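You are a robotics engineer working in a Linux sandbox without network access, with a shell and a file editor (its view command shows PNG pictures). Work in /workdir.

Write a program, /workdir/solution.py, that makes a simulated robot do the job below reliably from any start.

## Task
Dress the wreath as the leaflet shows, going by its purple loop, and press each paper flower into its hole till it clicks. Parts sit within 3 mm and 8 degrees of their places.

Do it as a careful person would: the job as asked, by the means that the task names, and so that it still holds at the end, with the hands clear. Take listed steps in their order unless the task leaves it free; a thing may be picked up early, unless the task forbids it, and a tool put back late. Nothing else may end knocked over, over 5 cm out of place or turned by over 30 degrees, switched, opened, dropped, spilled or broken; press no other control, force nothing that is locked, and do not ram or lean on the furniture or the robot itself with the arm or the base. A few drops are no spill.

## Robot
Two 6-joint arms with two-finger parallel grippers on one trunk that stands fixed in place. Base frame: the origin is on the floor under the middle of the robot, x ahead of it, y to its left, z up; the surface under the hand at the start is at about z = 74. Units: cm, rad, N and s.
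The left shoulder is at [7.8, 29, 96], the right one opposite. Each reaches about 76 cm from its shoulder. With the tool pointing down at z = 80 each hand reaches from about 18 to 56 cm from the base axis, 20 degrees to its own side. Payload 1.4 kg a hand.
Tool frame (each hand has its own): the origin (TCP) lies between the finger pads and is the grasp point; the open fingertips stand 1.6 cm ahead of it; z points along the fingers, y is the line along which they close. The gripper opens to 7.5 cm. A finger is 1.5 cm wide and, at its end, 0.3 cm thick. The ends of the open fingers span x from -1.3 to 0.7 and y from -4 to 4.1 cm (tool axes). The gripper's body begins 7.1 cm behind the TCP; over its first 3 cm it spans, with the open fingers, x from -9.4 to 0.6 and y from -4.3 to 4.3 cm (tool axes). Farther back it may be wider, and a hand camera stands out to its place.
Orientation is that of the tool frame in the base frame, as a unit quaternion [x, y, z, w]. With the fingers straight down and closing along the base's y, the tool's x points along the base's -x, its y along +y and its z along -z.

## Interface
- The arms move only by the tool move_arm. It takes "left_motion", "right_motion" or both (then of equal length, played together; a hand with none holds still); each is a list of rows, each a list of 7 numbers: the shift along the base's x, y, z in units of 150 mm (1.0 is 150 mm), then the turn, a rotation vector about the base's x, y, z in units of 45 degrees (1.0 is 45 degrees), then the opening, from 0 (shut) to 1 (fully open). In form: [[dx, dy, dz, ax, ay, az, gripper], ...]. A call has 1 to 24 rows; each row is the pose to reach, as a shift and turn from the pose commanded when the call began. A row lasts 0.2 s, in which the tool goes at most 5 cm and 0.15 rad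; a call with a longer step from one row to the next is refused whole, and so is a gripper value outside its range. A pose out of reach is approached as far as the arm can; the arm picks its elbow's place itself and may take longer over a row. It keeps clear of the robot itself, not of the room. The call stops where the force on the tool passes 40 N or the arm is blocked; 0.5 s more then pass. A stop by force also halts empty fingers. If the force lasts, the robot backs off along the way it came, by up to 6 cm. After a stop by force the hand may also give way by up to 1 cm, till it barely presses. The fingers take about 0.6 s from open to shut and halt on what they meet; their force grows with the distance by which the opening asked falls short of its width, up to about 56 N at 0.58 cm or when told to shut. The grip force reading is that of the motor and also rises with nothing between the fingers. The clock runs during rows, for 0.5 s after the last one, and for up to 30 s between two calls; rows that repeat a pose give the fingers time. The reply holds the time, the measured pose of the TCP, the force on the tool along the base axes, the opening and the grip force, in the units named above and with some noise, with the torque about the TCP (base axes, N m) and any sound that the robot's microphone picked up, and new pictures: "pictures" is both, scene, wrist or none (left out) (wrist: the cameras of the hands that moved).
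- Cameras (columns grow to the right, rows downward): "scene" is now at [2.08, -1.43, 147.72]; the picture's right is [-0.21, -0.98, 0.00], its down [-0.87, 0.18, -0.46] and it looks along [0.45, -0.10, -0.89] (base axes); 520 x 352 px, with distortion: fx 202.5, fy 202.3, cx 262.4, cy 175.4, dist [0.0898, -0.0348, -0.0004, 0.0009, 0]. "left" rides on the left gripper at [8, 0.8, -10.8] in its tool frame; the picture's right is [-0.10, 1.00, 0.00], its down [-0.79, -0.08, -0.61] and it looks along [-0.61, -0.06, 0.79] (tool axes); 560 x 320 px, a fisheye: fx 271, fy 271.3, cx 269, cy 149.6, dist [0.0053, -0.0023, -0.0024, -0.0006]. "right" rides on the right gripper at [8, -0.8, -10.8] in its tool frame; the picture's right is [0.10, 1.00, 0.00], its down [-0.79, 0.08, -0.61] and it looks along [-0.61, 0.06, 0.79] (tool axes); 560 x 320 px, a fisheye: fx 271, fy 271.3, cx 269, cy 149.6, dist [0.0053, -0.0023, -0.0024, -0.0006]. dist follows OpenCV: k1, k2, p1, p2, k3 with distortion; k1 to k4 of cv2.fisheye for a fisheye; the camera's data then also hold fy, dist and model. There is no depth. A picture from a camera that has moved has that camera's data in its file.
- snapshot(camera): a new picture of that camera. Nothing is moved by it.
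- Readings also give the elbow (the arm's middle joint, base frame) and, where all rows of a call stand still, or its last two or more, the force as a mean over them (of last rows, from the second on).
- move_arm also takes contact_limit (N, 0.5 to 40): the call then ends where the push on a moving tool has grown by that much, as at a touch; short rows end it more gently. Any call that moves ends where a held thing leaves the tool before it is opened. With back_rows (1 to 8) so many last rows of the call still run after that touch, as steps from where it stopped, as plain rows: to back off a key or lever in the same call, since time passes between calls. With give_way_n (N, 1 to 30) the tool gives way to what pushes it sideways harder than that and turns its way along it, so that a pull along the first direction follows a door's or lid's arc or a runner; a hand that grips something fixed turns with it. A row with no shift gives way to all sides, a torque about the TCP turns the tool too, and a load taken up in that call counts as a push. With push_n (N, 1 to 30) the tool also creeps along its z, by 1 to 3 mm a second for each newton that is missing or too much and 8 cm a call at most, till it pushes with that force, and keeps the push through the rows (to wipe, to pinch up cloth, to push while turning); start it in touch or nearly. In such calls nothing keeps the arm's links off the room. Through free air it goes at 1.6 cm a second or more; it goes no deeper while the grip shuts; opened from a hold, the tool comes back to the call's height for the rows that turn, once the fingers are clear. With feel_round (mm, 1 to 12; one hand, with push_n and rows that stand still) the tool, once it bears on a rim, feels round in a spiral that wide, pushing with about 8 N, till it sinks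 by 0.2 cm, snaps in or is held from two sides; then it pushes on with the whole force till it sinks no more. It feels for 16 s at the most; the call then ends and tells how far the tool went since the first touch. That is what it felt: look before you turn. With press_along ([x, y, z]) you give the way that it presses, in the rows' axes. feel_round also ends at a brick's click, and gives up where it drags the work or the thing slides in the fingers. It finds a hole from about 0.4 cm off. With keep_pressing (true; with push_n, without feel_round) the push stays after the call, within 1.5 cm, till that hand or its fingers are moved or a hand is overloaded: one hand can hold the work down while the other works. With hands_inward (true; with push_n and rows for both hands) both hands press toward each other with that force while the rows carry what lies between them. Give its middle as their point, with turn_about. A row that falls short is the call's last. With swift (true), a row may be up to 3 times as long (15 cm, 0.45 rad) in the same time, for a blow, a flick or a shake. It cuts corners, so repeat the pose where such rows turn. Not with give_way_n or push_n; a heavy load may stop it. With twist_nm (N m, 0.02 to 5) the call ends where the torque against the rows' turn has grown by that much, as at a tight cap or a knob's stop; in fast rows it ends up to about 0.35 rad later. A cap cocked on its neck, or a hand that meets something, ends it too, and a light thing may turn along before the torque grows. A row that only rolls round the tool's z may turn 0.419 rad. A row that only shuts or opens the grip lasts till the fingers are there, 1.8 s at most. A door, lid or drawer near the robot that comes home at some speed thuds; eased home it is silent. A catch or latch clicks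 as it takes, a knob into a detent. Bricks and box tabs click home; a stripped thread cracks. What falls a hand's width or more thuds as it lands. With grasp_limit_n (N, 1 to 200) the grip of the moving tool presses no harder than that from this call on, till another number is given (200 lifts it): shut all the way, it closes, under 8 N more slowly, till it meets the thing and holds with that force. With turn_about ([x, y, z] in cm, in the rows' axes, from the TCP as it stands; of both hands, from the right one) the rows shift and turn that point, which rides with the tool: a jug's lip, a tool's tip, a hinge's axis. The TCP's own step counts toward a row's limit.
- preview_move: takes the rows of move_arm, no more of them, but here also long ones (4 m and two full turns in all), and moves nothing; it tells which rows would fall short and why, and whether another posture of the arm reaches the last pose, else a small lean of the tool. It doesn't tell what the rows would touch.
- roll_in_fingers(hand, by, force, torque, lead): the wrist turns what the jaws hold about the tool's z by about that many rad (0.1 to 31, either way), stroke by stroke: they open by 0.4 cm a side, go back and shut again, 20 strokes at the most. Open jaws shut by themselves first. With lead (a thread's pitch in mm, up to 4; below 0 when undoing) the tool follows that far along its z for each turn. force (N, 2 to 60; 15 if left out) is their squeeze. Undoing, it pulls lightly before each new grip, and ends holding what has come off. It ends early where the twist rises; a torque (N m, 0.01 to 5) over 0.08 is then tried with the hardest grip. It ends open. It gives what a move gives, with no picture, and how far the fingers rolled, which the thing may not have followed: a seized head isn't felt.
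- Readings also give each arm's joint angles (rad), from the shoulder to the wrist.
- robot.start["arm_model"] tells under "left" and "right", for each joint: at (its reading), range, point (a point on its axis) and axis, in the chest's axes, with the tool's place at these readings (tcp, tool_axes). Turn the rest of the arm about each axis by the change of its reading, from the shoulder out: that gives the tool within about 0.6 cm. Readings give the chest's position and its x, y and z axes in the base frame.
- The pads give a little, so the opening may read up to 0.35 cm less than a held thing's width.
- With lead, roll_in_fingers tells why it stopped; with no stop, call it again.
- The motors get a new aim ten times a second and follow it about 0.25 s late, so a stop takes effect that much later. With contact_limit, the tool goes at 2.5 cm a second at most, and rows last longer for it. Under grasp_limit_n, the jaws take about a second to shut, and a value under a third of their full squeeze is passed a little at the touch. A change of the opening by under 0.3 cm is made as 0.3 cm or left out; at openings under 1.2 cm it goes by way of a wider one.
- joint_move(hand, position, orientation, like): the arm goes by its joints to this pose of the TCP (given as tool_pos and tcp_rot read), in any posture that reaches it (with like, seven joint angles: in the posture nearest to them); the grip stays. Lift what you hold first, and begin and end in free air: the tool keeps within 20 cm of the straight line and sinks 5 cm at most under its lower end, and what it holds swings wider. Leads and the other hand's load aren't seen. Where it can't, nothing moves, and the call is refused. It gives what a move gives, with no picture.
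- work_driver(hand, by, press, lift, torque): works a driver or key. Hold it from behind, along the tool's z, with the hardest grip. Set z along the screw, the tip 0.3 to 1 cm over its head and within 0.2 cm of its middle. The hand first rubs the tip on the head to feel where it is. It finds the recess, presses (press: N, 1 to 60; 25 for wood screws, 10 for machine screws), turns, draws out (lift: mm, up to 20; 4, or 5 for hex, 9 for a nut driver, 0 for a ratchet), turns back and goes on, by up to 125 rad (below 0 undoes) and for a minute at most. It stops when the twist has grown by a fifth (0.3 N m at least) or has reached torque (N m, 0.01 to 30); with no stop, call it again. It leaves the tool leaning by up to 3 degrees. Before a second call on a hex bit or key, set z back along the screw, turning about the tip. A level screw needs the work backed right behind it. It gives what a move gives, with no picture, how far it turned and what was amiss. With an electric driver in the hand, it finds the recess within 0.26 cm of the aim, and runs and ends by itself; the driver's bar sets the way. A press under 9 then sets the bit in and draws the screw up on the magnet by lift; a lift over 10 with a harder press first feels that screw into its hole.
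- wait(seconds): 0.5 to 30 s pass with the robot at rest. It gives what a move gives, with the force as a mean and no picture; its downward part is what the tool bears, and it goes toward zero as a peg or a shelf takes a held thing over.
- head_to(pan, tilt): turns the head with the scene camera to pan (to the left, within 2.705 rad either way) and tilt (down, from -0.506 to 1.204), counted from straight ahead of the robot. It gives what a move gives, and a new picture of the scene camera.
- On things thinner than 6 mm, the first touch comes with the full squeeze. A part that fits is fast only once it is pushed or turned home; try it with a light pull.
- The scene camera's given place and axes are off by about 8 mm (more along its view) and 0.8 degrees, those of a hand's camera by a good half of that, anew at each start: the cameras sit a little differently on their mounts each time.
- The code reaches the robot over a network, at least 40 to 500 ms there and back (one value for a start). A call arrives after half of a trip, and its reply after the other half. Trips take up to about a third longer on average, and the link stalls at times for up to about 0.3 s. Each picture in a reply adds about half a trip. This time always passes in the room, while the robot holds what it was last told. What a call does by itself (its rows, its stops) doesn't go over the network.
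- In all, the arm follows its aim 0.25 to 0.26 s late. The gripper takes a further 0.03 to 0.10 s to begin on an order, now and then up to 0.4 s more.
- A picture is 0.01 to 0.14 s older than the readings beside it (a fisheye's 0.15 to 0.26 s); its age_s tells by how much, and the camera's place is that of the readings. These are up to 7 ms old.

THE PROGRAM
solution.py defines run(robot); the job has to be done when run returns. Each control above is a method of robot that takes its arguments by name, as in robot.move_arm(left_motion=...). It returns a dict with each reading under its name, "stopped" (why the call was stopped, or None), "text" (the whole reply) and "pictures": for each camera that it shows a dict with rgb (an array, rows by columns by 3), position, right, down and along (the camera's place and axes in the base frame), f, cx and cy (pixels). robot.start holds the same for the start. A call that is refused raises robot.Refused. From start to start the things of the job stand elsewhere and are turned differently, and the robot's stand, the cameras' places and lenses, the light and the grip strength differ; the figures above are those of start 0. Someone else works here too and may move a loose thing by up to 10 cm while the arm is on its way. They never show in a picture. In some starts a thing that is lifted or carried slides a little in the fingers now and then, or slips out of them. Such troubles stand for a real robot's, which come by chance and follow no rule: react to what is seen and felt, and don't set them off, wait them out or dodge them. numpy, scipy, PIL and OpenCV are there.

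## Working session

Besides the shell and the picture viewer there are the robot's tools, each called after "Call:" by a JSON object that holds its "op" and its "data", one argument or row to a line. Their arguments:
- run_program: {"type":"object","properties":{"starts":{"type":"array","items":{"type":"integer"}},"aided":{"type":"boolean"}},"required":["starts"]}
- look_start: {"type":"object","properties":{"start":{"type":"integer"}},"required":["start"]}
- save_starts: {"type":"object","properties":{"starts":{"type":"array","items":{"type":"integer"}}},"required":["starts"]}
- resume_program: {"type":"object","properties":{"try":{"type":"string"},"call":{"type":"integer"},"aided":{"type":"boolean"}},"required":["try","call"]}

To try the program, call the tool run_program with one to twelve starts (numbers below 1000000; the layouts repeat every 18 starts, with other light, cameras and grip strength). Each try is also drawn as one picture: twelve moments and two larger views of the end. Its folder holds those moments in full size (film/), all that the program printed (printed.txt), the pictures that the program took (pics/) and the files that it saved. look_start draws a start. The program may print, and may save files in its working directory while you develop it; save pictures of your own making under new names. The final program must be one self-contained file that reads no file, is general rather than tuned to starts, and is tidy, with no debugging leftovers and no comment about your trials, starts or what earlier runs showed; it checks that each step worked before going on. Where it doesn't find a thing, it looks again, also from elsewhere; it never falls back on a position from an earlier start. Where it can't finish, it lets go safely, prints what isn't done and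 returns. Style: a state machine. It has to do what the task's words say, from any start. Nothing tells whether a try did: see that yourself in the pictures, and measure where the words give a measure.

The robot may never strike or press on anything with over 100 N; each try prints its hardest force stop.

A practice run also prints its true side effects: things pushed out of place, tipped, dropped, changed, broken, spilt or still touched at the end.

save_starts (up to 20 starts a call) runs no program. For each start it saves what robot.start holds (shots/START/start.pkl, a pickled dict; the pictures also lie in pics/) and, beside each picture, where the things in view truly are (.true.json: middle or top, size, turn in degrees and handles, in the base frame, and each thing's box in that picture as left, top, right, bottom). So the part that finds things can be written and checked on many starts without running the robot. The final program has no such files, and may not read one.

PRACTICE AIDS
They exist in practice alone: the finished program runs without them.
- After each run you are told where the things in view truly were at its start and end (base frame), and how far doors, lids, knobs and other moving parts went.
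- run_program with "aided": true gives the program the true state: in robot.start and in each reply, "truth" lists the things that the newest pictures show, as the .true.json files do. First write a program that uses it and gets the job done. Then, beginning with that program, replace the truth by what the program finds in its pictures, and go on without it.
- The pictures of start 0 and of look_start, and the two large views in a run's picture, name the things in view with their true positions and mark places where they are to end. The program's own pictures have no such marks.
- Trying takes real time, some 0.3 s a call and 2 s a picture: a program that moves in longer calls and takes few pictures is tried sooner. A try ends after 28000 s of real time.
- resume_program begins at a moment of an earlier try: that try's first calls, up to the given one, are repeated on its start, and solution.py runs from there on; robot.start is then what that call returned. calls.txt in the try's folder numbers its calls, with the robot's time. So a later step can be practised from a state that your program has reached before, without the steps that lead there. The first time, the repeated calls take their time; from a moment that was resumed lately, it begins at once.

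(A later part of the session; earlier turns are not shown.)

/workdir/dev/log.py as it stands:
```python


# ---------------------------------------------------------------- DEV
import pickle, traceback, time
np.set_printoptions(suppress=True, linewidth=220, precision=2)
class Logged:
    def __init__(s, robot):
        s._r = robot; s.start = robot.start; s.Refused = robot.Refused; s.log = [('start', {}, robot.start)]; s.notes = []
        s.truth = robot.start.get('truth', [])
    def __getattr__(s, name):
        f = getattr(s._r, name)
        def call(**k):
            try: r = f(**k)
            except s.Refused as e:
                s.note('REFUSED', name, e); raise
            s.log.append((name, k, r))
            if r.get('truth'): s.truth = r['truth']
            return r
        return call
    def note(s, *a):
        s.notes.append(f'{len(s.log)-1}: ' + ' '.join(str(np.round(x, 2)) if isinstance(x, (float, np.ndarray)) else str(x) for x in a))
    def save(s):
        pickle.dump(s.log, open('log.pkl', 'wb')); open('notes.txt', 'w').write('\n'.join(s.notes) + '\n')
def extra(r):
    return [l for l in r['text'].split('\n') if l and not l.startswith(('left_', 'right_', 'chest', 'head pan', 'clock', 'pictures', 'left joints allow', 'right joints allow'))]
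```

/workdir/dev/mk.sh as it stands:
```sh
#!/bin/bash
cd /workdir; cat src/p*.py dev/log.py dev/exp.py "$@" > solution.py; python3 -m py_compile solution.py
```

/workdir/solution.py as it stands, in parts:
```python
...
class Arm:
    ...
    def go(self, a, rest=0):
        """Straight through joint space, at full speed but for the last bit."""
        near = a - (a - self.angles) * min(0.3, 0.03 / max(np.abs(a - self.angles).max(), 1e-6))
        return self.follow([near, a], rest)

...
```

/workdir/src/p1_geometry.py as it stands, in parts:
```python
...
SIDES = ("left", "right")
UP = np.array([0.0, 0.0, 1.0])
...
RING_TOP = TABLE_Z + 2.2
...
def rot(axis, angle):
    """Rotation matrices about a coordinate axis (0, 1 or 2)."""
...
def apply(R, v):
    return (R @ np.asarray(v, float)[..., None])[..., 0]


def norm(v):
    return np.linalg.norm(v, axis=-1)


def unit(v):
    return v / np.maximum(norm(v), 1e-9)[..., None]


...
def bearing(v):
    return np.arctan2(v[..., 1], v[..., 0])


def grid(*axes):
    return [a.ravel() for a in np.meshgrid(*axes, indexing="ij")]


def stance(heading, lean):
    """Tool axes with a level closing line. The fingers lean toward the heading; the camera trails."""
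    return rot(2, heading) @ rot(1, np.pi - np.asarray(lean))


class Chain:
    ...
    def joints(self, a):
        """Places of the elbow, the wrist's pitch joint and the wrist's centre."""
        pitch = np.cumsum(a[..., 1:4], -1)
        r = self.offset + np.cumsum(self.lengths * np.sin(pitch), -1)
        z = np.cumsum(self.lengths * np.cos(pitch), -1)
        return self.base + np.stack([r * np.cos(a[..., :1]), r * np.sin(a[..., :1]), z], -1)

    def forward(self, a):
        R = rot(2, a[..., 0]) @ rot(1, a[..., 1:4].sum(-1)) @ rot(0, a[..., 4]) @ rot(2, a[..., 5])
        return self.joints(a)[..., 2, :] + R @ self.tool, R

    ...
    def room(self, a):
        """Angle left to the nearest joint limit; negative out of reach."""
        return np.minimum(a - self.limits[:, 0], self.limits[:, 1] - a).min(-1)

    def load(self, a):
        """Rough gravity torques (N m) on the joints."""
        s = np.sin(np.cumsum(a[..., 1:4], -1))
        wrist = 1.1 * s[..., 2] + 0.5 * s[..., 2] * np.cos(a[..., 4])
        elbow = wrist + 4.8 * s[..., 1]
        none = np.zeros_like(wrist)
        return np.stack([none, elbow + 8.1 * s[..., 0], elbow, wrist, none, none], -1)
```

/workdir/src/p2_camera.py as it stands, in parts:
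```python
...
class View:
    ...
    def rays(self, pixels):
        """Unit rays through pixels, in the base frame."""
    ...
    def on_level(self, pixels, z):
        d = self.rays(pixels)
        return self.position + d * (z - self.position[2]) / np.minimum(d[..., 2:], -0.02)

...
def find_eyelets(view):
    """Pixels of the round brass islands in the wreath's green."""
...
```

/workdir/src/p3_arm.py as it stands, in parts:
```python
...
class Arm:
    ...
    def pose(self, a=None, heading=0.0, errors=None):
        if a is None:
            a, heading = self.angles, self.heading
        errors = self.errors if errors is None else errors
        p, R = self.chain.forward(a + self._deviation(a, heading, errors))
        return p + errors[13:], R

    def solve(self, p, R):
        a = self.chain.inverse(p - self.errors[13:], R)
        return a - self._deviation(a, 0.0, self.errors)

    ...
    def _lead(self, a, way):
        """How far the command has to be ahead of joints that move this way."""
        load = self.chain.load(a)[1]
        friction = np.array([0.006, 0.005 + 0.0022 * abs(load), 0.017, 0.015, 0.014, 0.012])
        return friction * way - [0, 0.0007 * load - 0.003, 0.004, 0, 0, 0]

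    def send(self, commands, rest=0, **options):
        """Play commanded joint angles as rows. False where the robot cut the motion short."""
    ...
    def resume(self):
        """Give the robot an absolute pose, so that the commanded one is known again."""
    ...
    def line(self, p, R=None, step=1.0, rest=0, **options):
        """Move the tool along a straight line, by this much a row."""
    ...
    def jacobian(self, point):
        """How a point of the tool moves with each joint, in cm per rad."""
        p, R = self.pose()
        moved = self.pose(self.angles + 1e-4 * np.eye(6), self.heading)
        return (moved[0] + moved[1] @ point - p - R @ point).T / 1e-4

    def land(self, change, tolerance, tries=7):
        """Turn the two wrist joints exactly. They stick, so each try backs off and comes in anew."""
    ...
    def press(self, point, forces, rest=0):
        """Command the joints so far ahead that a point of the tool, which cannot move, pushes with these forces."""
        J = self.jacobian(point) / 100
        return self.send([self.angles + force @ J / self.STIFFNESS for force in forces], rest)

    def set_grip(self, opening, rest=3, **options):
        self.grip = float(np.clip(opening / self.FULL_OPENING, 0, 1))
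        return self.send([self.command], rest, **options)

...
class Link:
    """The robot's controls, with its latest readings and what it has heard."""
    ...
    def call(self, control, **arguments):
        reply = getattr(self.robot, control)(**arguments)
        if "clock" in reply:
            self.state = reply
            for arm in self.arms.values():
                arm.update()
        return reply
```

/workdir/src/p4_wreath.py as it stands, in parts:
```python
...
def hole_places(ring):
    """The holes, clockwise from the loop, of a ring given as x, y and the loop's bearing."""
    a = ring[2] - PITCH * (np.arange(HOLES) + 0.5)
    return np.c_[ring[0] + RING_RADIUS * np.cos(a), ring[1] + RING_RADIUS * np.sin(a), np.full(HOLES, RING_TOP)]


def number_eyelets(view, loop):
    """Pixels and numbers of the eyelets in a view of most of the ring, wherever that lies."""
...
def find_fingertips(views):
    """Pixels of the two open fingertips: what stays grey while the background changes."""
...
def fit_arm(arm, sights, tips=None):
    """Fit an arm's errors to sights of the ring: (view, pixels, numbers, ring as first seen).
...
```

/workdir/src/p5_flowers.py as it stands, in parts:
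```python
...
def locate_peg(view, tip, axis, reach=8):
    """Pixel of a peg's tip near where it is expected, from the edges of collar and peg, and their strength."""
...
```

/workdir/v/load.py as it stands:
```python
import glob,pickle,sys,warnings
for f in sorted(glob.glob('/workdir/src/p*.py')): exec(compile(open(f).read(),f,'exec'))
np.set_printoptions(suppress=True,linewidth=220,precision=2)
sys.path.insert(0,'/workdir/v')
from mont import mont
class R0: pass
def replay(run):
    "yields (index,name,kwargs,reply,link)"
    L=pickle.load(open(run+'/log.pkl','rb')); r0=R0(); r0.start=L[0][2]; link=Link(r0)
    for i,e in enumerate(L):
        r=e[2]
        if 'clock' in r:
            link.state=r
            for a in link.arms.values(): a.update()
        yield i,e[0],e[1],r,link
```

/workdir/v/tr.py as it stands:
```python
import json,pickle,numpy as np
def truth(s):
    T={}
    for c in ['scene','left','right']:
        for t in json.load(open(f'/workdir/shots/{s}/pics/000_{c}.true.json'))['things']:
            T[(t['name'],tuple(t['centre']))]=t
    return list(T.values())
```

View /workdir/v/s0_scene.png

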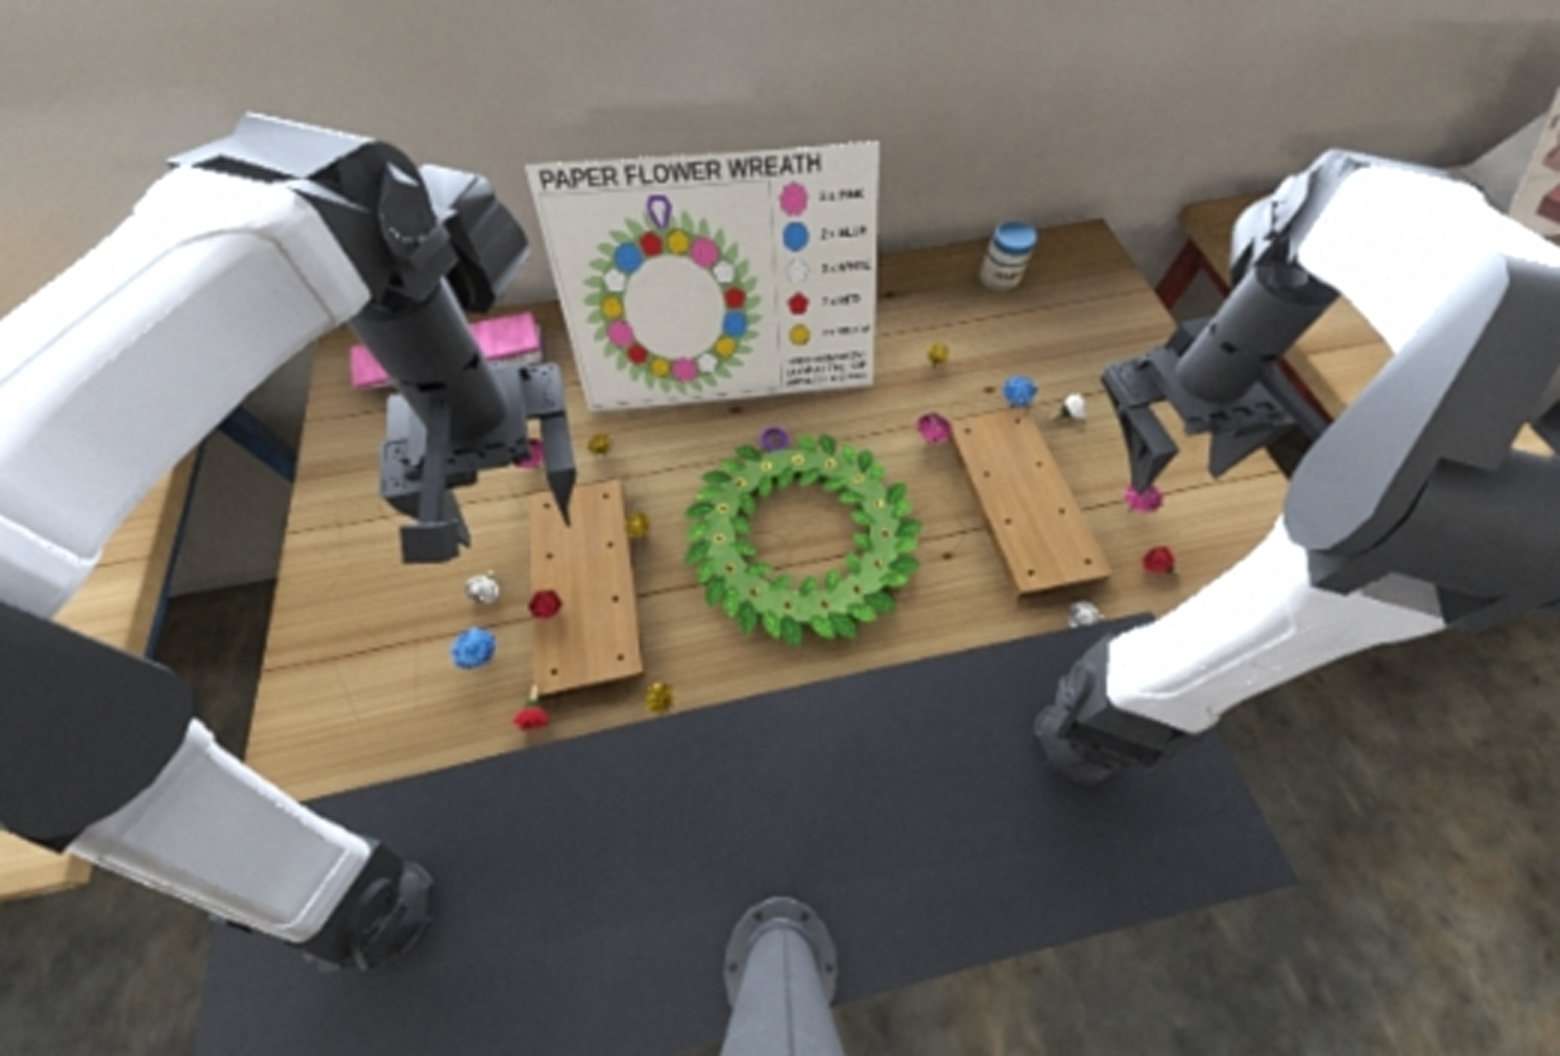

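```bash
cd /workdir; cat runs/009_start12/notes.txt | cut -c1-260 | head -80; python3 - <<'E'
import sys; sys.path.insert(0,'v')
from tr import truth
for t in truth(3): print({k:v for k,v in t.items() if k!='box'})
E
```

```text
18: calib left 7 q 0.98 [ 0.75 -1.08  1.18 -1.32  1.9   2.82] [-0.7  -0.35 -0.07] ERRORS [0.013019580236381847, -0.018894388808136337, 0.020660309756957207, -0.023069729443616568, 0.03321520701418822, 0.049186256992394, -0.7011587275247734, -0.3533922230830579
18: ===== left peony head [61.6 41.8 76.5] 74.0
24: down t 42.7 p [61.63 41.81 77.73] lean 30.3 lag [  0   6   4 -17 -16   0] F [0.0, -0.2, -1.0] o 7.5 0.1  
26: grip t 44.5 p [61.53 41.74 77.69] lean 30.02 lag [  0   6   4 -12 -13   0] F [-0.4, 0.1, -0.3] o 3.76 48.9  ['heard: crack']
27:    truth peony head [61.6, 41.6, 76.6] tilt 2 yaw -136.0 wreath [43.5, 2.1, 75.2] -90.0
27: tip seen - truth [0.06 0.15 0.  ] 0.4713776
27: tip in tool [ 1.73 -0.03  3.26]
31: tip moved [0.03 0.02 0.01] 0.60679156 eyelet-H [-3.75 -2.13  0.  ]
40: landed [ 1.86 -0.69] height 1.2
40: aligned t 67.4 p [39.66 12.14 81.11] lean 31.39 lag [  0   2   4   0 -16   0] F [-0.3, -0.9, -0.5] o 3.76 48.8  
41:    truth peony head [39.4, 12.0, 79.7] tilt 2 yaw -176.0 wreath [43.5, 2.1, 75.2] -90.0
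42: stroke t 69.1 p [39.14 12.46 79.74] lean 29.14 lag [  1 -28   4   2   0   0] F [-2.4, 1.5, 4.2] o 3.76 49.2  
42: tip - H [-0.1   0.01 -0.17] joints moved [ 1. 38.  0.  2.  0.  0.] 47.16
43:    truth peony head [38.9, 12.3, 78.4] tilt 2 yaw -176.0 wreath [43.5, 2.1, 75.2] -90.0
44: press 2 t 70.8 p [39.15 12.47 79.74] lean 29.14 lag [  0  -9  -6 -15  -1   0] F [0.5, -0.1, 1.8] o 3.76 49.3  
44: tip - H [-0.09  0.03 -0.17]
45:    truth peony head [38.9, 12.3, 78.4] tilt 2 yaw -176.0 wreath [43.5, 2.1, 75.2] -90.0
46: press 4 t 72.4 p [39.13 12.44 79.74] lean 29.14 lag [ -1 -18 -13 -31   1   0] F [-0.5, -0.2, 3.6] o 3.76 48.7  
46: tip - H [-0.11 -0.   -0.17]
47:    truth peony head [38.9, 12.3, 78.4] tilt 2 yaw -176.0 wreath [43.5, 2.1, 75.2] -90.0
48: press 7 t 74.1 p [39.09 12.46 79.73] lean 29.03 lag [  0 -31 -22 -51   1   0] F [1.9, -1.0, 6.7] o 3.76 48.8  
48: tip - H [-0.16  0.02 -0.19]
49:    truth peony head [38.9, 12.3, 78.4] tilt 2 yaw -176.0 wreath [43.5, 2.1, 75.2] -90.0
50: press 10 t 75.8 p [39.06 12.52 79.65] lean 28.86 lag [  1 -42 -31 -75   2  -1] F [-1.2, -0.1, 9.2] o 3.76 48.8  
50: tip - H [-0.2   0.08 -0.26]
51:    truth peony head [38.9, 12.3, 78.4] tilt 2 yaw -176.0 wreath [43.5, 2.1, 75.2] -90.0
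52: press 14 t 77.5 p [38.96 12.53 79.62] lean 28.63 lag [  -1  -62  -44 -101    3    1] F [-1.1, 1.0, 12.9] o 3.76 49.0  
52: tip - H [-0.31  0.11 -0.29]
53:    truth peony head [38.9, 12.3, 78.4] tilt 2 yaw -176.0 wreath [43.5, 2.1, 75.2] -90.0
54: press 18 t 79.2 p [38.87 12.58 79.53] lean 28.35 lag [   0  -77  -56 -130    3   -1] F [1.0, 0.4, 15.9] o 3.76 49.3  
54: tip - H [-0.41  0.16 -0.39]
55:    truth peony head [38.9, 12.3, 78.3] tilt 2 yaw -176.0 wreath [43.5, 2.1, 75.2] -90.0
56: eased t 80.4 p [39.14 12.43 79.78] lean 29.19 lag [  0  -6   0 -10   0  -2] F [-0.2, 0.5, 2.4] o 3.76 48.8  
59:    truth peony head [40.7, 13.0, 77.2] tilt 58 yaw 148.0 wreath [43.5, 2.1, 75.2] -90.0
59: ===== left chrysanthemum head [44.6 22.1 76.2] 74.0
62: down t 88.8 p [44.65 22.07 77.9 ] lean 30.29 lag [ -1 -44 -16  37  -7  -2] F [-2.8, -0.6, 10.5] o 7.46 0.1  
64: grip t 90.7 p [45.29 22.39 77.68] lean 31.56 lag [  2 -30 -16   1 -26   4] F [-2.4, 1.0, 6.7] o 2.86 49.3  ['heard: crack']
65:    truth chrysanthemum head [44.6, 22.7, 76.1] tilt 19 yaw 135.0 wreath [43.5, 2.1, 75.2] -90.0
65: tip seen - truth [ 0.35 -0.13  0.  ] 0.19942302
65: tip in tool [2.23 0.03 2.95]
69: tip moved [0.24 0.1  0.09] 0.340233 eyelet-H [ 1.58 -8.09  0.  ]
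79: landed [ 1.88 -0.04] height 1.13
79: aligned t 114.4 p [52.23  7.85 81.27] lean 31.86 lag [  0   4   4   0 -18   0] F [-1.4, 0.3, -0.6] o 2.83 47.5  
80:    truth chrysanthemum head [51.4, 8.0, 79.6] tilt 16 yaw 120.0 wreath [43.5, 2.1, 75.2] -90.0
81: stroke t 116.3 p [51.74  8.11 79.61] lean 29.85 lag [  0 -25   4   2  -1   0] F [-3.1, 0.2, 1.8] o 2.83 47.5  
81: tip - H [-0.12  0.04 -0.45] joints moved [ 0. 34.  0.  2. -1.  0.] 34.68
82:    truth chrysanthemum head [50.9, 8.3, 78.0] tilt 17 yaw 120.0 wreath [43.5, 2.1, 75.2] -90.0
82: touch: tip change [ 0.17 -0.23 -0.62]
84: tip moved [-0.19  0.34 -0.06] 0.3214469 eyelet-H [0.07 0.17 0.  ]
98: landed [-1.77  4.47] height 1.71
98: aligned t 143.1 p [52.59  7.8  81.22] lean 32.61 lag [  0   5   4 -15 -20   0] F [-0.5, 1.3, -1.8] o 2.7 52.4  
99:    truth chrysanthemum head [51.8, 8.0, 79.6] tilt 16 yaw 121.0 wreath [43.5, 2.1, 75.2] -90.0
100: stroke t 144.8 p [52.04  8.06 79.55] lean 30.41 lag [  0 -34   2   7   0   0] F [-6.7, 3.0, 3.7] o 2.7 52.0  
100: tip - H [-0.09  0.06  0.08] joints moved [ 0. 35. -2.  7.  0.  0.] 45.4
101:    truth chrysanthemum head [51.3, 8.2, 78.0] tilt 16 yaw 121.0 wreath [43.5, 2.1, 75.2] -90.0
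101: touch: tip change [ 0.38 -0.05 -0.14]
103: tip moved [-0.28 -0.05 -0.1 ] 0.43354392 eyelet-H [-0.12  0.24  0.  ]
106: landed [0.21 0.17] height 1.65
106: aligned t 152.0 p [52.6   7.79 81.01] lean 32.56 lag [  0   5   4 -18   0   0] F [0.0, -0.1, -1.2] o 2.7 51.9  
107:    truth chrysanthemum head [51.9, 7.9, 79.4] tilt 15 yaw 121.0 wreath [43.5, 2.1, 75.2] -90.0
108: stroke t 153.7 p [52.22  7.94 79.54] lean 30.92 lag [ -2 -36   2   0   0   0] F [-6.9, 2.3, 4.8] o 2.68 52.0  
108: tip - H [ 0.07 -0.14  0.21] joints moved [-2. 32. -2.  0.  0.  0.] 44.14
109:    truth chrysanthemum head [51.4, 8.1, 78.0] tilt 16 yaw 121.0 wreath [43.5, 2.1, 75.2] -90.0
109: touch: tip change [0.17 0.39 0.14]
111: tip moved [-0.21 -0.34 -0.07] 0.37355658 eyelet-H [0.01 0.18 0.  ]
111: landed [0.64 0.74] height 1.34
111: aligned t 155.4 p [52.6   7.76 80.74] lean 32.39 lag [ 0 33  4 -2  0  0] F [2.4, -0.4, -3.8] o 2.68 52.0  
112:    truth chrysanthemum head [51.8, 7.9, 79.0] tilt 15 yaw 121.0 wreath [43.5, 2.1, 75.2] -90.0
113: stroke t 157.2 p [52.22  7.92 79.54] lean 30.92 lag [  0 -37   4   2   1   0] F [-5.5, 2.6, 4.5] o 2.68 51.5  
113: tip - H [ 0.   -0.08  0.17] joints moved [ 0. 25.  0.  2.  1.  0.] 37.93
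114:    truth chrysanthemum head [51.4, 8.1, 78.0] tilt 16 yaw 121.0 wreath [43.5, 2.1, 75.2] -90.0
114: touch: tip change [ 0.44  0.28 -0.06]
118:    truth chrysanthemum head [50.4, 4.0, 78.0] tilt 146 yaw -144.0 wreath [43.5, 2.1, 75.2] -90.0
134: calib right 7 q 1.12 [ 0.24 -0.74  0.93 -2.42 -1.11 -1.33] [ 1.    0.16 -1.31] ERRORS [0.004176398091043901, -0.012952729508413365, 0.0162041285584403, -0.042201954091411684, -0.01930462876113375, -0.02328600917596299, 1.0015131207833625, 0.15620476695347
{'name': 'leafy wreath ring', 'centre': [43.5, 7.1, 75.2], 'size': [31.3, 33.3, 2.4], 'yaw': -90.0, 'tilt': 0, 'foot_top_z': [74.0, 76.4]}
{'name': 'peony head', 'centre': [25.5, 29.3, 76.5], 'size': [4.8, 4.8, 5.0], 'yaw': 165.0, 'tilt': 0, 'foot_top_z': [74.0, 79.0]}
{'name': 'rose head', 'centre': [27.4, -33.5, 75.2], 'size': [3.8, 3.8, 4.7], 'yaw': 96.0, 'tilt': 63, 'foot_top_z': [72.5, 78.0]}
{'name': 'chrysanthemum head', 'centre': [51.0, -32.5, 76.2], 'size': [3.9, 3.9, 4.4], 'yaw': -128.0, 'tilt': 0, 'foot_top_z': [74.0, 78.4]}
{'name': 'hydrangea head', 'centre': [40.2, 52.8, 76.6], 'size': [4.6, 4.6, 5.2], 'yaw': -50.0, 'tilt': 0, 'foot_top_z': [74.0, 79.2]}
{'name': 'rose head', 'centre': [24.0, -20.7, 76.3], 'size': [3.8, 3.8, 4.7], 'yaw': -177.0, 'tilt': 180, 'foot_top_z': [74.0, 78.7]}
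{'name': 'rose head', 'centre': [34.1, 26.1, 75.2], 'size': [3.8, 3.8, 4.7], 'yaw': -78.0, 'tilt': 63, 'foot_top_z': [72.5, 78.0]}
{'name': 'peony head', 'centre': [37.6, -12.2, 75.5], 'size': [4.8, 4.8, 5.0], 'yaw': -60.0, 'tilt': 56, 'foot_top_z': [71.7, 79.3]}
{'name': 'chrysanthemum head', 'centre': [61.1, 28.1, 76.2], 'size': [3.9, 3.9, 4.4], 'yaw': 28.0, 'tilt': 0, 'foot_top_z': [74.0, 78.4]}
{'name': 'rose head', 'centre': [38.0, 45.3, 75.2], 'size': [3.8, 3.8, 4.7], 'yaw': 9.0, 'tilt': 63, 'foot_top_z': [72.5, 78.0]}
{'name': 'hydrangea head', 'centre': [40.1, -28.5, 75.6], 'size': [4.6, 4.6, 5.2], 'yaw': 180.0, 'tilt': 56, 'foot_top_z': [71.8, 79.3]}
{'name': 'rose head', 'centre': [36.6, -38.4, 75.2], 'size': [3.8, 3.8, 4.7], 'yaw': 99.0, 'tilt': 63, 'foot_top_z': [72.5, 78.0]}
{'name': 'chrysanthemum head', 'centre': [45.1, 48.6, 76.2], 'size': [3.9, 3.9, 4.4], 'yaw': 116.0, 'tilt': 180, 'foot_top_z': [74.0, 78.4]}
{'name': 'peony head', 'centre': [61.6, -18.0, 76.5], 'size': [4.8, 4.8, 5.0], 'yaw': 68.0, 'tilt': 0, 'foot_top_z': [74.0, 79.0]}
{'name': 'rose head', 'centre': [25.6, 40.1, 75.2], 'size': [3.8, 3.8, 4.7], 'yaw': -119.0, 'tilt': 63, 'foot_top_z': [72.5, 78.0]}
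{'name': 'chrysanthemum head', 'centre': [51.7, 23.6, 76.2], 'size': [3.9, 3.9, 4.4], 'yaw': -29.0, 'tilt': 180, 'foot_top_z': [74.0, 78.4]}
```

```bash
cd /workdir; python3 - <<'E'
import sys; sys.path.insert(0,'v')
from tr import truth
import collections
D=collections.defaultdict(list)
for s in range(18):
    for t in truth(s):
        if 'head' in t['name']: D[(t['name'][:5],t['tilt'],t['centre'][2])].append(s)
for k in sorted(D): print(k,len(D[k]),sorted(set(D[k]))[:18] if len(D[k])<12 else '')
print(set(t['name'] for s in range(18) for t in truth(s)))
E
cat runs/009_start12/printed.txt | head -20; cat v/mont.py; sed -n 1,12p runs/009_start12/calls.txt
```

```text
('chrys', 0, 76.2) 62 
('chrys', 0, 77.0) 4 [6, 8, 9, 13]
('chrys', 4, 77.0) 1 [7]
('chrys', 114, 76.1) 1 [13]
('chrys', 155, 76.3) 1 [15]
('chrys', 180, 76.2) 3 [3, 15]
('hydra', 0, 76.6) 27 
('hydra', 0, 77.4) 5 [4, 9, 13, 16]
('hydra', 56, 75.6) 4 [3, 5, 11, 17]
('peony', 0, 76.5) 52 
('peony', 0, 77.3) 1 [2]
('peony', 56, 75.5) 1 [3]
('rose ', 0, 77.1) 5 [0, 1, 2, 4, 8]
('rose ', 63, 75.2) 86 
('rose ', 64, 75.2) 1 [7]
('rose ', 100, 76.2) 2 [6, 13]
('rose ', 101, 76.2) 6 [5, 7, 8, 16]
('rose ', 102, 76.2) 2 [0, 2]
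('rose ', 180, 76.3) 6 [2, 3, 8, 12, 14]
{'leafy wreath ring', 'peony head', 'hydrangea head', 'chrysanthemum head', 'rose head'}
import sys,cv2,numpy as np
def mont(ims,cols,out,sc=1.5,labels=None):
    ims=[cv2.resize(i,None,fx=sc,fy=sc,interpolation=cv2.INTER_CUBIC) for i in ims]
    h=max(i.shape[0] for i in ims); w=max(i.shape[1] for i in ims)
    rows=(len(ims)+cols-1)//cols
    o=np.zeros((rows*h,cols*w,3),np.uint8)
    for k,i in enumerate(ims):
        if labels: 
            i=i.copy(); cv2.putText(i,str(labels[k]),(4,14),0,.5,(0,0,0),3);cv2.putText(i,str(labels[k]),(4,14),0,.5,(0,255,255),1)
        o[k//cols*h:k//cols*h+i.shape[0],k%cols*w:k%cols*w+i.shape[1]]=i
    cv2.imwrite(out,o)
if __name__=='__main__':
    out,cols,sc=sys.argv[1],int(sys.argv[2]),float(sys.argv[3])
    fs=sys.argv[4:]
    mont([cv2.imread(f) for f in fs],cols,out,sc,[f.split('/')[-1] for f in fs])
1 0.8 s joint_move
2 2.4 s move_arm
3 3.1 s joint_move
4 4.7 s move_arm
5 8.7 s move_arm
6 8.8 s snapshot
7 12.5 s move_arm
8 12.5 s snapshot
9 16.1 s move_arm
10 16.1 s snapshot
11 19.4 s move_arm
12 19.5 s snapshot
```

View /workdir/v/m0.png

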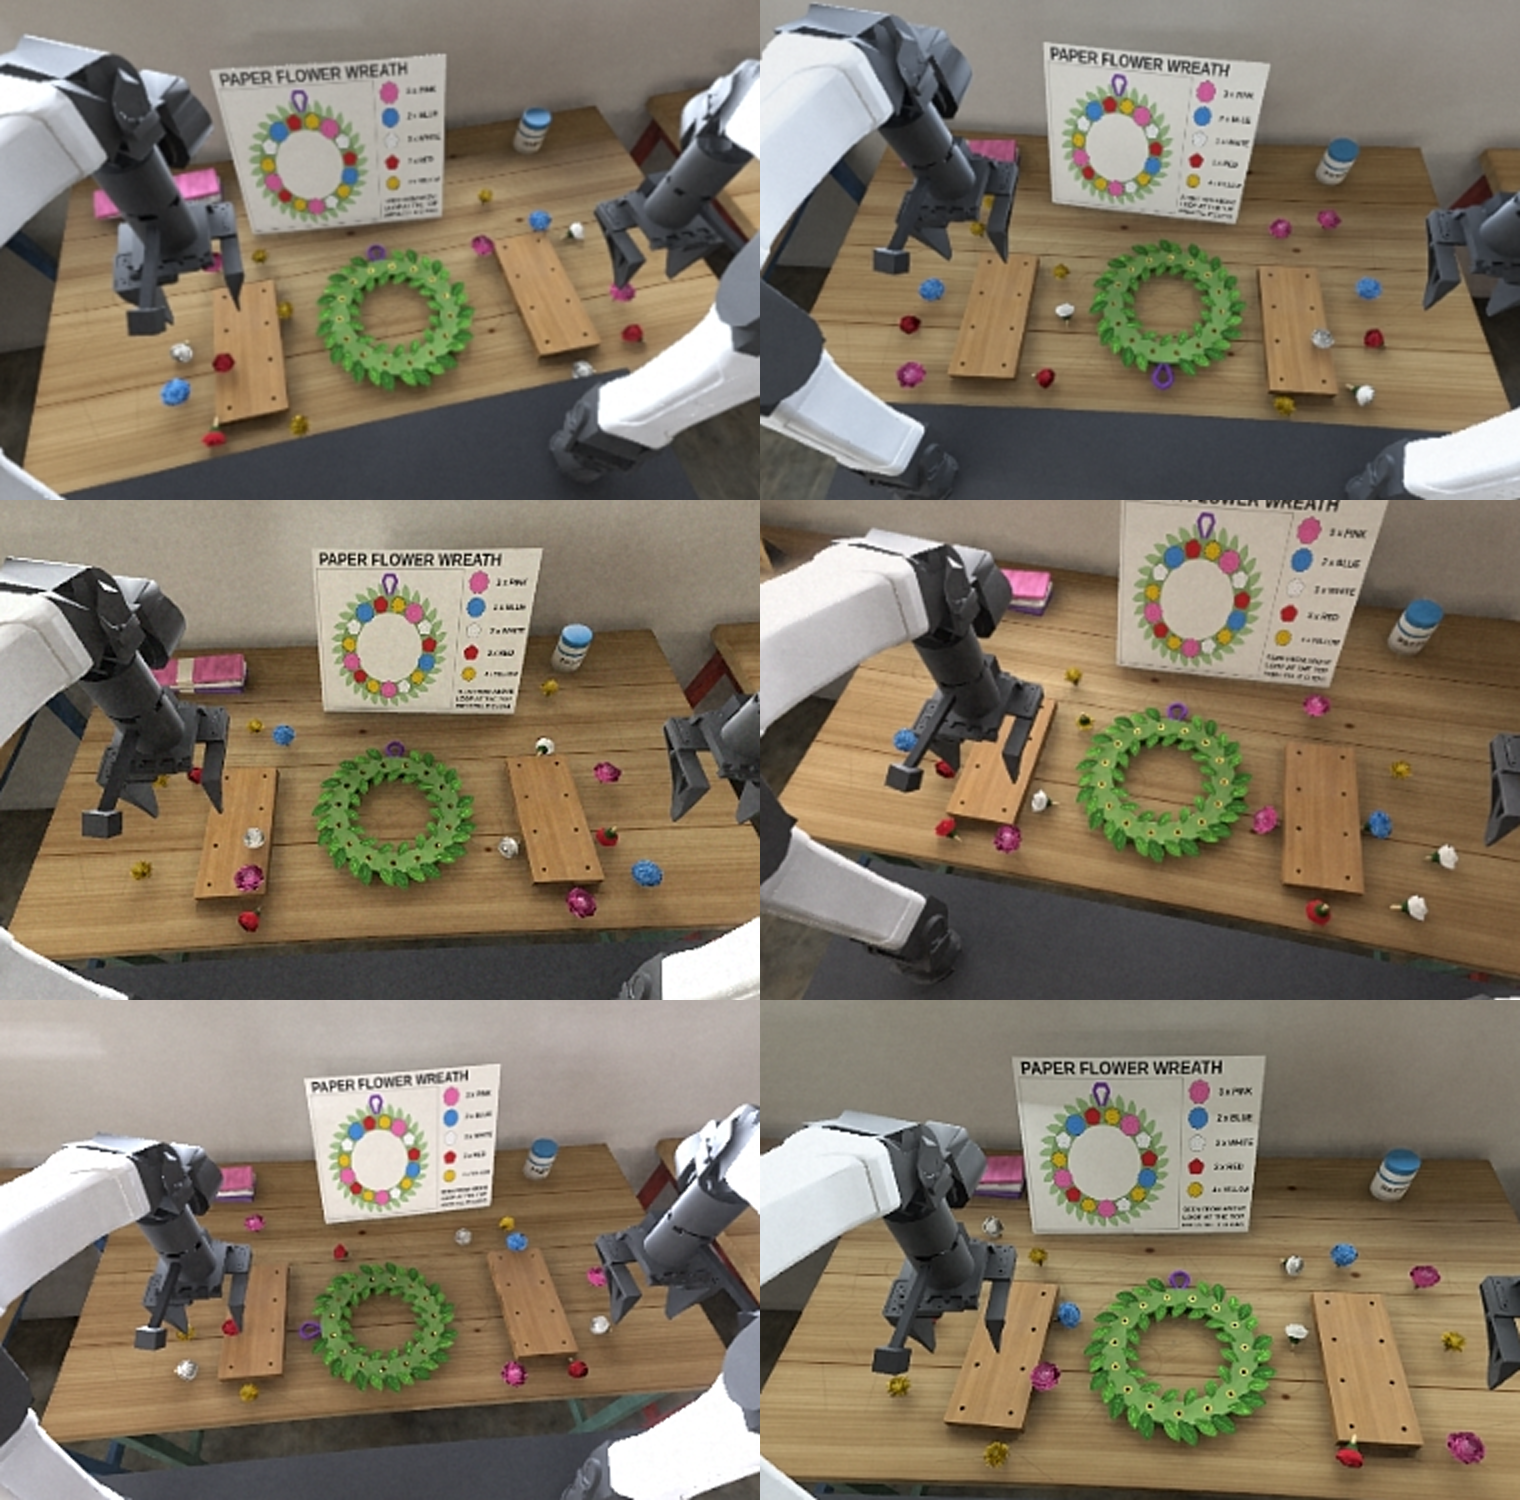

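```bash
cd /workdir; cat > dev/exp.py <<'E'
def true_ring(W):
    a = np.radians(W['yaw'] + 90); return np.array([W['centre'][0] - .9 * np.cos(a), W['centre'][1] - .9 * np.sin(a), a])
def calibrate_truth(link, R, side):
    arm = link.arms[side]
    W = [t for t in R.start['truth'] if 'leafy' in t['name']][0]; ring = true_ring(W)
    c = np.r_[ring[:2], RING_TOP]; rng = np.random.default_rng(0); n = 3000
    Rt = stance(bearing(c - arm.chain.base) + rng.uniform(-1.5, 1.5, n), rng.uniform(-.4, .7, n)) @ rot(2, rng.uniform(-.7, .7, n))
    look = unit(arm.mount[1] @ [0, -.25, 1]); p = c - apply(Rt, arm.mount[0] + look * rng.uniform(22, 36, n)[:, None])
    a = arm.solve(p, Rt); cam = p + Rt @ arm.mount[0]
    ok = (arm.chain.room(a) > .15) & (p[:, 2] > 87) & (cam[:, 2] > 88) & (p[:, 0] < ring[0] + 8) & ((Rt @ look)[:, 2] < -.6) & (cam[:, 0] > 18)
    a = a[ok]; ch = [a[np.argmin(norm(a - a.mean(0)))]]
    for _ in range(6): ch.append(a[np.argmax(norm((a[:, None] - np.array(ch)) * [2, 2, 2, 1, 1, .7]).min(1))])
    ch.sort(key=lambda a: a[5]); sights = []; views = []
    for a in ch:
        hop(arm, a, rest=4); v = arm.look(); views.append(v); m = number_eyelets(v, ring[2])
        if m: sights.append((v, *m))
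    got, q = fit_arm(arm, sights, find_fingertips(views))
    ring = true_ring(near(R, c, 'leafy'))
    arm.errors[13:15] += ring[:2] - got[:2]
    R.note('calib', side, len(sights), 'q', float(q), 'ring off', (got - ring) * [1, 1, 57.3], np.degrees(arm.errors[:6]), arm.errors[6:9], arm.errors[13:])
    R.note('ERRORS', side, arm.errors.tolist())
    return ring
def hop(arm, a, rest=0):
    for lift in (0, .15, .3, .45):
        mid = (arm.angles + a) / 2 - [0, lift, lift / 2, -1.5 * lift, 0, 0]
        p, M = arm.chain.forward(np.vstack([np.linspace(arm.angles, mid, 9), np.linspace(mid, a, 9)]))
        z = np.minimum(p[:, 2], (p + M @ arm.mount[0])[:, 2])
        if z.min() > min(85, z[0] - .3, z[-1] - .3): break
    if lift: arm.go(mid)
    return arm.go(a, rest)
def park(link, side):
    arm = link.arms[side]; hop(arm, np.array([1.25 * arm.sense, -.1, 1.5, 1.5, 0, 0]))
def state(link, R, side, tag=''):
    arm = link.arms[side]; p, M = arm.pose(); r = link.state
    R.note(tag, 'p', p, 'lean', float(np.degrees(np.arccos(-M[2, 2]))), 'lag', ((arm.angles - arm.command) * 1000).round().astype(int), 'F', r[side + '_wrist_force'], 'o', r[side + '_opening'], r[side + '_gripper_force'], r['stopped'] or '', extra(r) or '')
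def near(R, p, name='head'):
    T = [t for t in R.truth if name in t['name']]
    if not T: return None
    return min(T, key=lambda t: norm(np.array(t['centre']) - p))
def tell(R, p):
    t = near(R, p); W = near(R, p, 'leafy')
    if t: R.note('   truth', t['name'][:5], t['centre'], 'tilt', t['tilt'], 'foot', t['foot_top_z'][0], 'wreath', W and W['centre'][:2], W and W['yaw'])
    return t
E
cat > dev/e7.py <<'E'
def insertion(link, R, side, t, ring, k, offsets):
    arm = link.arms[side]; fp = np.array(t['centre']); M = stance(bearing(fp - arm.chain.base), np.radians(30)); foot, top = t['foot_top_z']
    arm.set_grip(7.5, rest=0); g = np.r_[fp[:2], top - 1.3]; hop(arm, arm.solve(g + [0, 0, 9], M), rest=3); arm.look(); t = tell(R, fp)
    if t['tilt']: return
    fp = np.array(t['centre']); g = np.r_[fp[:2], top - 1.3]; R.note('=====', side, t['name'], fp, foot)
    arm.line(g, M, step=1.2, rest=2); state(link, R, side, 'down'); arm.look(); tell(R, fp)
    arm.set_grip(0, rest=6, grasp_limit_n=20); state(link, R, side, 'grip'); v = arm.look(); t = tell(R, fp)
    p, M1 = arm.pose(); tip = M1.T @ (np.r_[t['centre'][:2], foot] - p); tip[1] = 0; ax = M1.T @ UP; R.note('tip in tool', tip)
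    arm.line(g + [0, 0, 9], M, step=2)
    H = hole_places(ring)[k]; M = stance(bearing(H - arm.chain.base), np.radians(30)); fwd = unit((H - arm.chain.base) * [1, 1, 0]); left = np.cross(UP, fwd)
    hop(arm, arm.solve(H + [0, 0, 7] - M @ tip, M)); arm.line(H + [0, 0, 1.2] + .6 * fwd - M @ tip, M, step=1.5, rest=2); e1 = np.eye(6)[1]; inside = False
    for off in offsets:
        v = arm.look(); p, M1 = arm.pose(); W = near(R, p, 'leafy'); Hs = hole_places(true_ring(W))
        px, _, q = locate_peg(v, p + M1 @ tip, M1 @ ax); tip2 = M1.T @ (v.position + v.rays(px) * norm(p + M1 @ tip - v.position) - p)
        E = v.on_level(find_eyelets(v), RING_TOP); D = E[:, None] - Hs; j = norm(D).argmin(1); D = D[np.arange(len(E)), j]; w = (norm(D) < 1) / (1 + norm(E - Hs[k]) ** 2)
        H = Hs[k] + w @ D / w.sum(); R.note('--- off', off, 'tip moved', tip2 - tip, q, 'eyelet-H', H - Hs[k], k in j); tip = tip2
        aim = H + off[0] * fwd + off[1] * left
        for _ in range(2):
            p, M1 = arm.pose(); J = arm.jacobian(tip); x = np.linalg.solve(J[:, [1, 3, 4]], aim - p - M1 @ tip)
            rest = arm.land(np.array([0, 0, 0, x[1], x[2], 0]), .002)
        R.note('landed', rest[3:5] * 1000, 'height', float((p + M1 @ tip)[2] - RING_TOP))
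        p, M1 = arm.pose(); J = arm.jacobian(tip); goal = (RING_TOP - .8 - (p + M1 @ tip)[2]) / J[2, 1]
        a0 = arm.angles; arm.send([a0 + e1 * goal * f + arm._lead(a0, e1) for f in (0, .25, .5, .75, 1)], rest=2)
        state(link, R, side, 'stroke'); p, M1 = arm.pose(); d = p + M1 @ tip - H; R.note('tip - H (fwd,left,up)', np.array([d @ fwd, d @ left, d[2]]), 'joints moved', (arm.angles - a0) * 1000, goal * 1000)
        v = arm.look(); t = tell(R, H); inside = t['centre'][2] - t['size'][2] / 2 < RING_TOP - .45 and t['tilt'] < 15
        if inside: break
        px, _, q = locate_peg(v, p + M1 @ tip, M1 @ ax); s = v.on_level(px, RING_TOP); tip2 = M1.T @ (s - p); R.note('touch: seen', np.array([(s - H) @ fwd, (s - H) @ left]), 'tip change', tip2 - tip, q); tip = tip2
        a0 = arm.angles; arm.send([a0 - e1 * .025 + arm._lead(a0, -e1)] * 2, rest=2)
    if inside:
        for f in (3, 6, 9, 12, 16, 20, 25):
            arm.press(tip, [np.array([0, 0, -f * u]) for u in (.8, 1)], rest=3); state(link, R, side, f'press {f}'); click = 'click' in link.state['text']; arm.look(); tell(R, H)
            if click: break
        arm.press(tip, [np.array([0, 0, -f * u]) for u in (.5, 0)], rest=1); state(link, R, side, 'eased')
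    arm.set_grip(6.5); p, _ = arm.pose(); arm.line(p + [0, 0, 8], step=2, rest=2); arm.look(); tell(R, H)
def run(robot):
    R = Logged(robot)
    try:
        link = Link(R)
        for s in SIDES: link.arms[s].resume()
        for s in SIDES: park(link, s)
        for pan, tilt in ((0, 1.05), (.6, 1.), (-.6, 1.), (0, .7)): link.call('head_to', pan=pan, tilt=tilt)
        T = [t for t in R.start['truth'] if 'head' in t['name']]; filled = []
        for side in SIDES:
            arm = link.arms[side]; ring = calibrate_truth(link, R, side)
            mine = [t for t in T if (t['centre'][1] - ring[1]) * arm.sense > 0]
            for t in sorted(mine, key=lambda t: t['centre'][0]):
                fp = np.array(t['centre']); h0 = bearing(fp - arm.chain.base)
                h, L, d = grid(h0 + np.radians(np.arange(-110, 111, 10)), np.radians([10, 20, 30, 40]), [11., 14.])
                M = stance(h, L); p = fp - d[:, None] * M[:, :, 2]; a = arm.solve(p, M); cam = p + M @ arm.mount[0]
                ok = (arm.chain.room(a) > .1) & (p[:, 2] > 84.5) & (cam[:, 0] > 19) & (np.maximum(cam[:, 0], p[:, 0]) < ring[0] + 18)
                cost = np.abs(L - .45) + .03 * d + 9 * ~ok
                for want in (-.7, .7):
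                    i = np.argmin(cost + np.abs(h - h0 - want))
                    if ok[i]: r = hop(arm, a[i], rest=4); arm.look(); R.note('VIEW', side, t['name'][:5], t['tilt'], fp, r)
            used = []
            for t in mine:
                fp = np.array(t['centre']); d = fp - arm.chain.base; M = stance(bearing(d), np.radians(30)); cam = fp + M @ [8, 0, -10.8]
                if t['tilt'] or not 33 < norm(d[:2]) < 59 or t['name'] in used or len(used) >= 2: continue
                if min(norm(np.array(u['centre'])[:2] - cam[:2]) for u in T) < 5.5: continue
                used.append(t['name']); Hs = hole_places(ring)
                k = np.argmin(np.abs(norm(Hs - arm.chain.base) - (56, 44)[len(used) - 1]) + np.abs(Hs[:, 1] - ring[1] - 9 * arm.sense) / 3 + 99 * np.array([any(norm(h - u) < 6 for u in filled) for h in Hs]))
                filled.append(Hs[k]); insertion(link, R, side, t, ring, k, [(0, 1.1), (0, 0), (0, 0), (0, 0), (0.2, 0), (-.2, 0)][len(used) - 1:])
            park(link, side)
        A, B = link.arms['left'], link.arms['right']; c = np.array([36, 8, 100.])
        for M in (stance(0, 0), stance(-np.pi / 2, 0), stance(-np.pi / 2, 1.3)):
            hop(A, A.solve(c, M)); N = stance(np.pi / 2, np.radians(52))
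            hop(B, B.solve(c + [0, -22, 5] - N @ B.mount[0] if M[2, 2] < -.9 else c + [0, -19, 14] - stance(np.pi / 2, .3) @ B.mount[0] + [0, 0, 8], N if M[2, 2] < -.9 else stance(np.pi / 2, .3)), rest=4); B.look(); R.note('HAND')
            park(link, 'right')
    except Exception: R.note(traceback.format_exc())
    finally: R.save()
E
dev/mk.sh dev/e7.py; python3 - <<'E'
exec(open('/workdir/v/load.py').read())
r=R0(); r.start=pickle.load(open('/workdir/shots/3/start.pkl','rb')); L=Link(r); A=L.arms['left']; B=L.arms['right']
print(A.chain.limits.T); a=np.array([1.25, -.1, 1.5, 1.5, 0, 0]); print(A.chain.forward(a), A.chain.joints(a))
c = np.array([36, 8, 100.])
for M in (stance(0, 0), stance(-np.pi / 2, 0), stance(-np.pi / 2, 1.3)): print(A.chain.room(A.solve(c,M)))
N = stance(np.pi / 2, np.radians(52)); p=c + [0, -22, 5] - N @ B.mount[0]; print(p,B.chain.room(B.solve(p,N)))
N = stance(np.pi / 2, .3); p=c + [0, -19, 22] - N @ B.mount[0]; print(p,B.chain.room(B.solve(p,N)))
E
```

```text
[[-3.02 -1.54  0.15 -1.3  -1.54 -2.06]
 [ 2.58  2.06  2.81  1.78  1.54  2.06]]
(array([ 14.1 ,  54.38, 102.18]), array([[-0.31, -0.95,  0.08],
       [-0.92,  0.32,  0.23],
       [-0.24,  0.  , -0.97]])) [[  5.79  29.38 122.27]
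 [ 13.63  52.97 126.56]
 [ 14.18  54.65 119.37]]
-0.02712942296298282
-0.0020304576891096993
0.3206784750170055
[ 35.29  -0.64 104.6 ] 0.7317557858708139
[ 35.29  -0.26 114.04] -0.42300197911486936
```

```bash
cd /workdir; python3 - <<'E'
s=open('dev/e7.py').read()
i=s.index("        A, B = link.arms['left']"); j=s.index("    except Exception")
s=s[:i]+'''        A, B = link.arms['left'], link.arms['right']; c = np.array([35, 11, 93.]); N = stance(np.pi / 2, np.radians(52))
        for M in (stance(0, 0), stance(-np.pi / 2, 0)):
            hop(A, A.solve(c, M)); hop(B, B.solve(c + [0, -25, 4] - N @ B.mount[0], N), rest=4); B.look(); R.note('HAND')
            park(link, 'right')
'''+s[j:]
open('dev/e7.py','w').write(s)
E
dev/mk.sh dev/e7.py
```

```text
(no output)
```

Call:
{"op": "run_program", "data": {
  "starts": [3,13],
  "aided": true
}}

```text
start 3: the program ran to its end; ended at 519 s after 293 calls; force stops 0; side effects: none; picture: runs/010_start3/film.png
truly, at the start (base frame, cm): leafy wreath ring middle [43.5, 7.1, 75.2], turned -90.0 degrees; peony head middle [25.5, 29.3, 76.5], turned 165.0 degrees; rose head middle [27.4, -33.5, 75.2], turned 96.0 degrees; chrysanthemum head middle [51.0, -32.5, 76.2], turned -128.0 degrees; hydrangea head middle [40.2, 52.8, 76.6], turned -50.0 degrees; rose head middle [24.0, -20.7, 76.3], turned -177.0 degrees; rose head middle [34.1, 26.1, 75.2], turned -78.0 degrees; peony head middle [37.6, -12.2, 75.5], turned -60.0 degrees; chrysanthemum head middle [61.1, 28.1, 76.2], turned 28.0 degrees; rose head middle [38.0, 45.3, 75.2], turned 9.0 degrees; hydrangea head middle [40.1, -28.5, 75.6], turned 180.0 degrees; rose head middle [36.6, -38.4, 75.2], turned 99.0 degrees; chrysanthemum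 head middle [45.1, 48.6, 76.2], turned 116.0 degrees; peony head middle [61.6, -18.0, 76.5], turned 68.0 degrees; rose head middle [25.6, 40.1, 75.2], turned -119.0 degrees; chrysanthemum head middle [51.7, 23.6, 76.2], turned -29.0 degrees
truly, at the end (base frame, cm): leafy wreath ring middle [42.4, 7.1, 75.2], turned -90.0 degrees; peony head middle [25.5, 29.3, 76.5], turned 165.0 degrees; rose head middle [27.4, -33.5, 75.2], turned 96.0 degrees; chrysanthemum head middle [51.0, -32.5, 76.2], turned -128.0 degrees; hydrangea head middle [51.9, 9.3, 77.1], turned -103.0 degrees; rose head middle [24.0, -20.7, 76.3], turned -177.0 degrees; rose head middle [34.1, 26.1, 75.2], turned -78.0 degrees; peony head middle [37.6, -12.2, 75.5], turned -60.0 degrees; chrysanthemum head middle [42.4, 17.7, 76.8], turned 10.0 degrees; rose head middle [38.0, 45.3, 75.2], turned 9.0 degrees; hydrangea head middle [40.1, -28.5, 75.6], turned 180.0 degrees; rose head middle [36.6, -38.4, 75.2], turned 99.0 degrees; chrysanthemum head middle [45.1, 48.6, 76.2], turned 116.0 degrees; peony head middle [46.9, -2.3, 77.0], turned 89.0 degrees; rose head middle [25.6, 40.1, 75.2], turned -119.0 degrees; chrysanthemum head middle [51.7, 23.6, 76.2], turned -29.0 degrees

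start 13: the program ran to its end; ended at 493 s after 311 calls; force stops 0; side effects: none; picture: runs/010_start13/film.png
truly, at the start (base frame, cm): leafy wreath ring middle [39.7, 7.2, 75.2], turned -90.0 degrees; peony head middle [44.6, 45.0, 76.5], turned 179.0 degrees; rose head middle [43.5, -34.8, 75.2], turned -105.0 degrees; chrysanthemum head middle [20.1, -18.1, 76.2], turned 67.0 degrees; hydrangea head middle [44.8, 34.8, 77.4], turned -99.0 degrees; rose head middle [17.9, -9.5, 75.2], turned -91.0 degrees; rose head middle [53.2, 35.6, 75.2], turned -166.0 degrees; peony head middle [30.4, -33.0, 76.5], turned 76.0 degrees; chrysanthemum head middle [24.8, 18.9, 76.1], turned 121.0 degrees; rose head middle [35.1, 45.7, 75.2], turned 159.0 degrees; hydrangea head middle [48.1, -25.7, 77.4], turned -90.0 degrees; rose head middle [32.0, -14.7, 76.2], turned 132.0 degrees; chrysanthemum head middle [37.5, 35.9, 77.0], turned -99.0 degrees; peony head middle [55.0, -15.8, 76.5], turned 40.0 degrees; rose head middle [22.0, 44.7, 75.2], turned -75.0 degrees; chrysanthemum head middle [62.6, 42.0, 76.2], turned 126.0 degrees
truly, at the end (base frame, cm): leafy wreath ring middle [38.8, 6.5, 75.2], turned -89.0 degrees; peony head middle [48.3, 4.3, 77.0], turned 133.0 degrees; rose head middle [43.5, -34.8, 75.2], turned -105.0 degrees; chrysanthemum head middle [20.1, -18.1, 76.2], turned 67.0 degrees; hydrangea head middle [43.0, 15.8, 77.1], turned -125.0 degrees; rose head middle [17.9, -9.5, 75.2], turned -91.0 degrees; rose head middle [53.2, 35.6, 75.2], turned -166.0 degrees; peony head middle [30.4, -33.0, 76.5], turned 76.0 degrees; chrysanthemum head middle [24.8, 18.9, 76.1], turned 121.0 degrees; rose head middle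 [35.1, 45.7, 75.2], turned 159.0 degrees; hydrangea head middle [43.3, -2.9, 77.1], turned -65.0 degrees; rose head middle [32.1, -14.7, 76.2], turned 130.0 degrees; chrysanthemum head middle [37.5, 35.9, 77.0], turned -99.0 degrees; peony head middle [30.6, -1.8, 77.0], turned 68.0 degrees; rose head middle [22.0, 44.7, 75.2], turned -75.0 degrees; chrysanthemum head middle [62.6, 42.0, 76.2], turned 126.0 degrees
```

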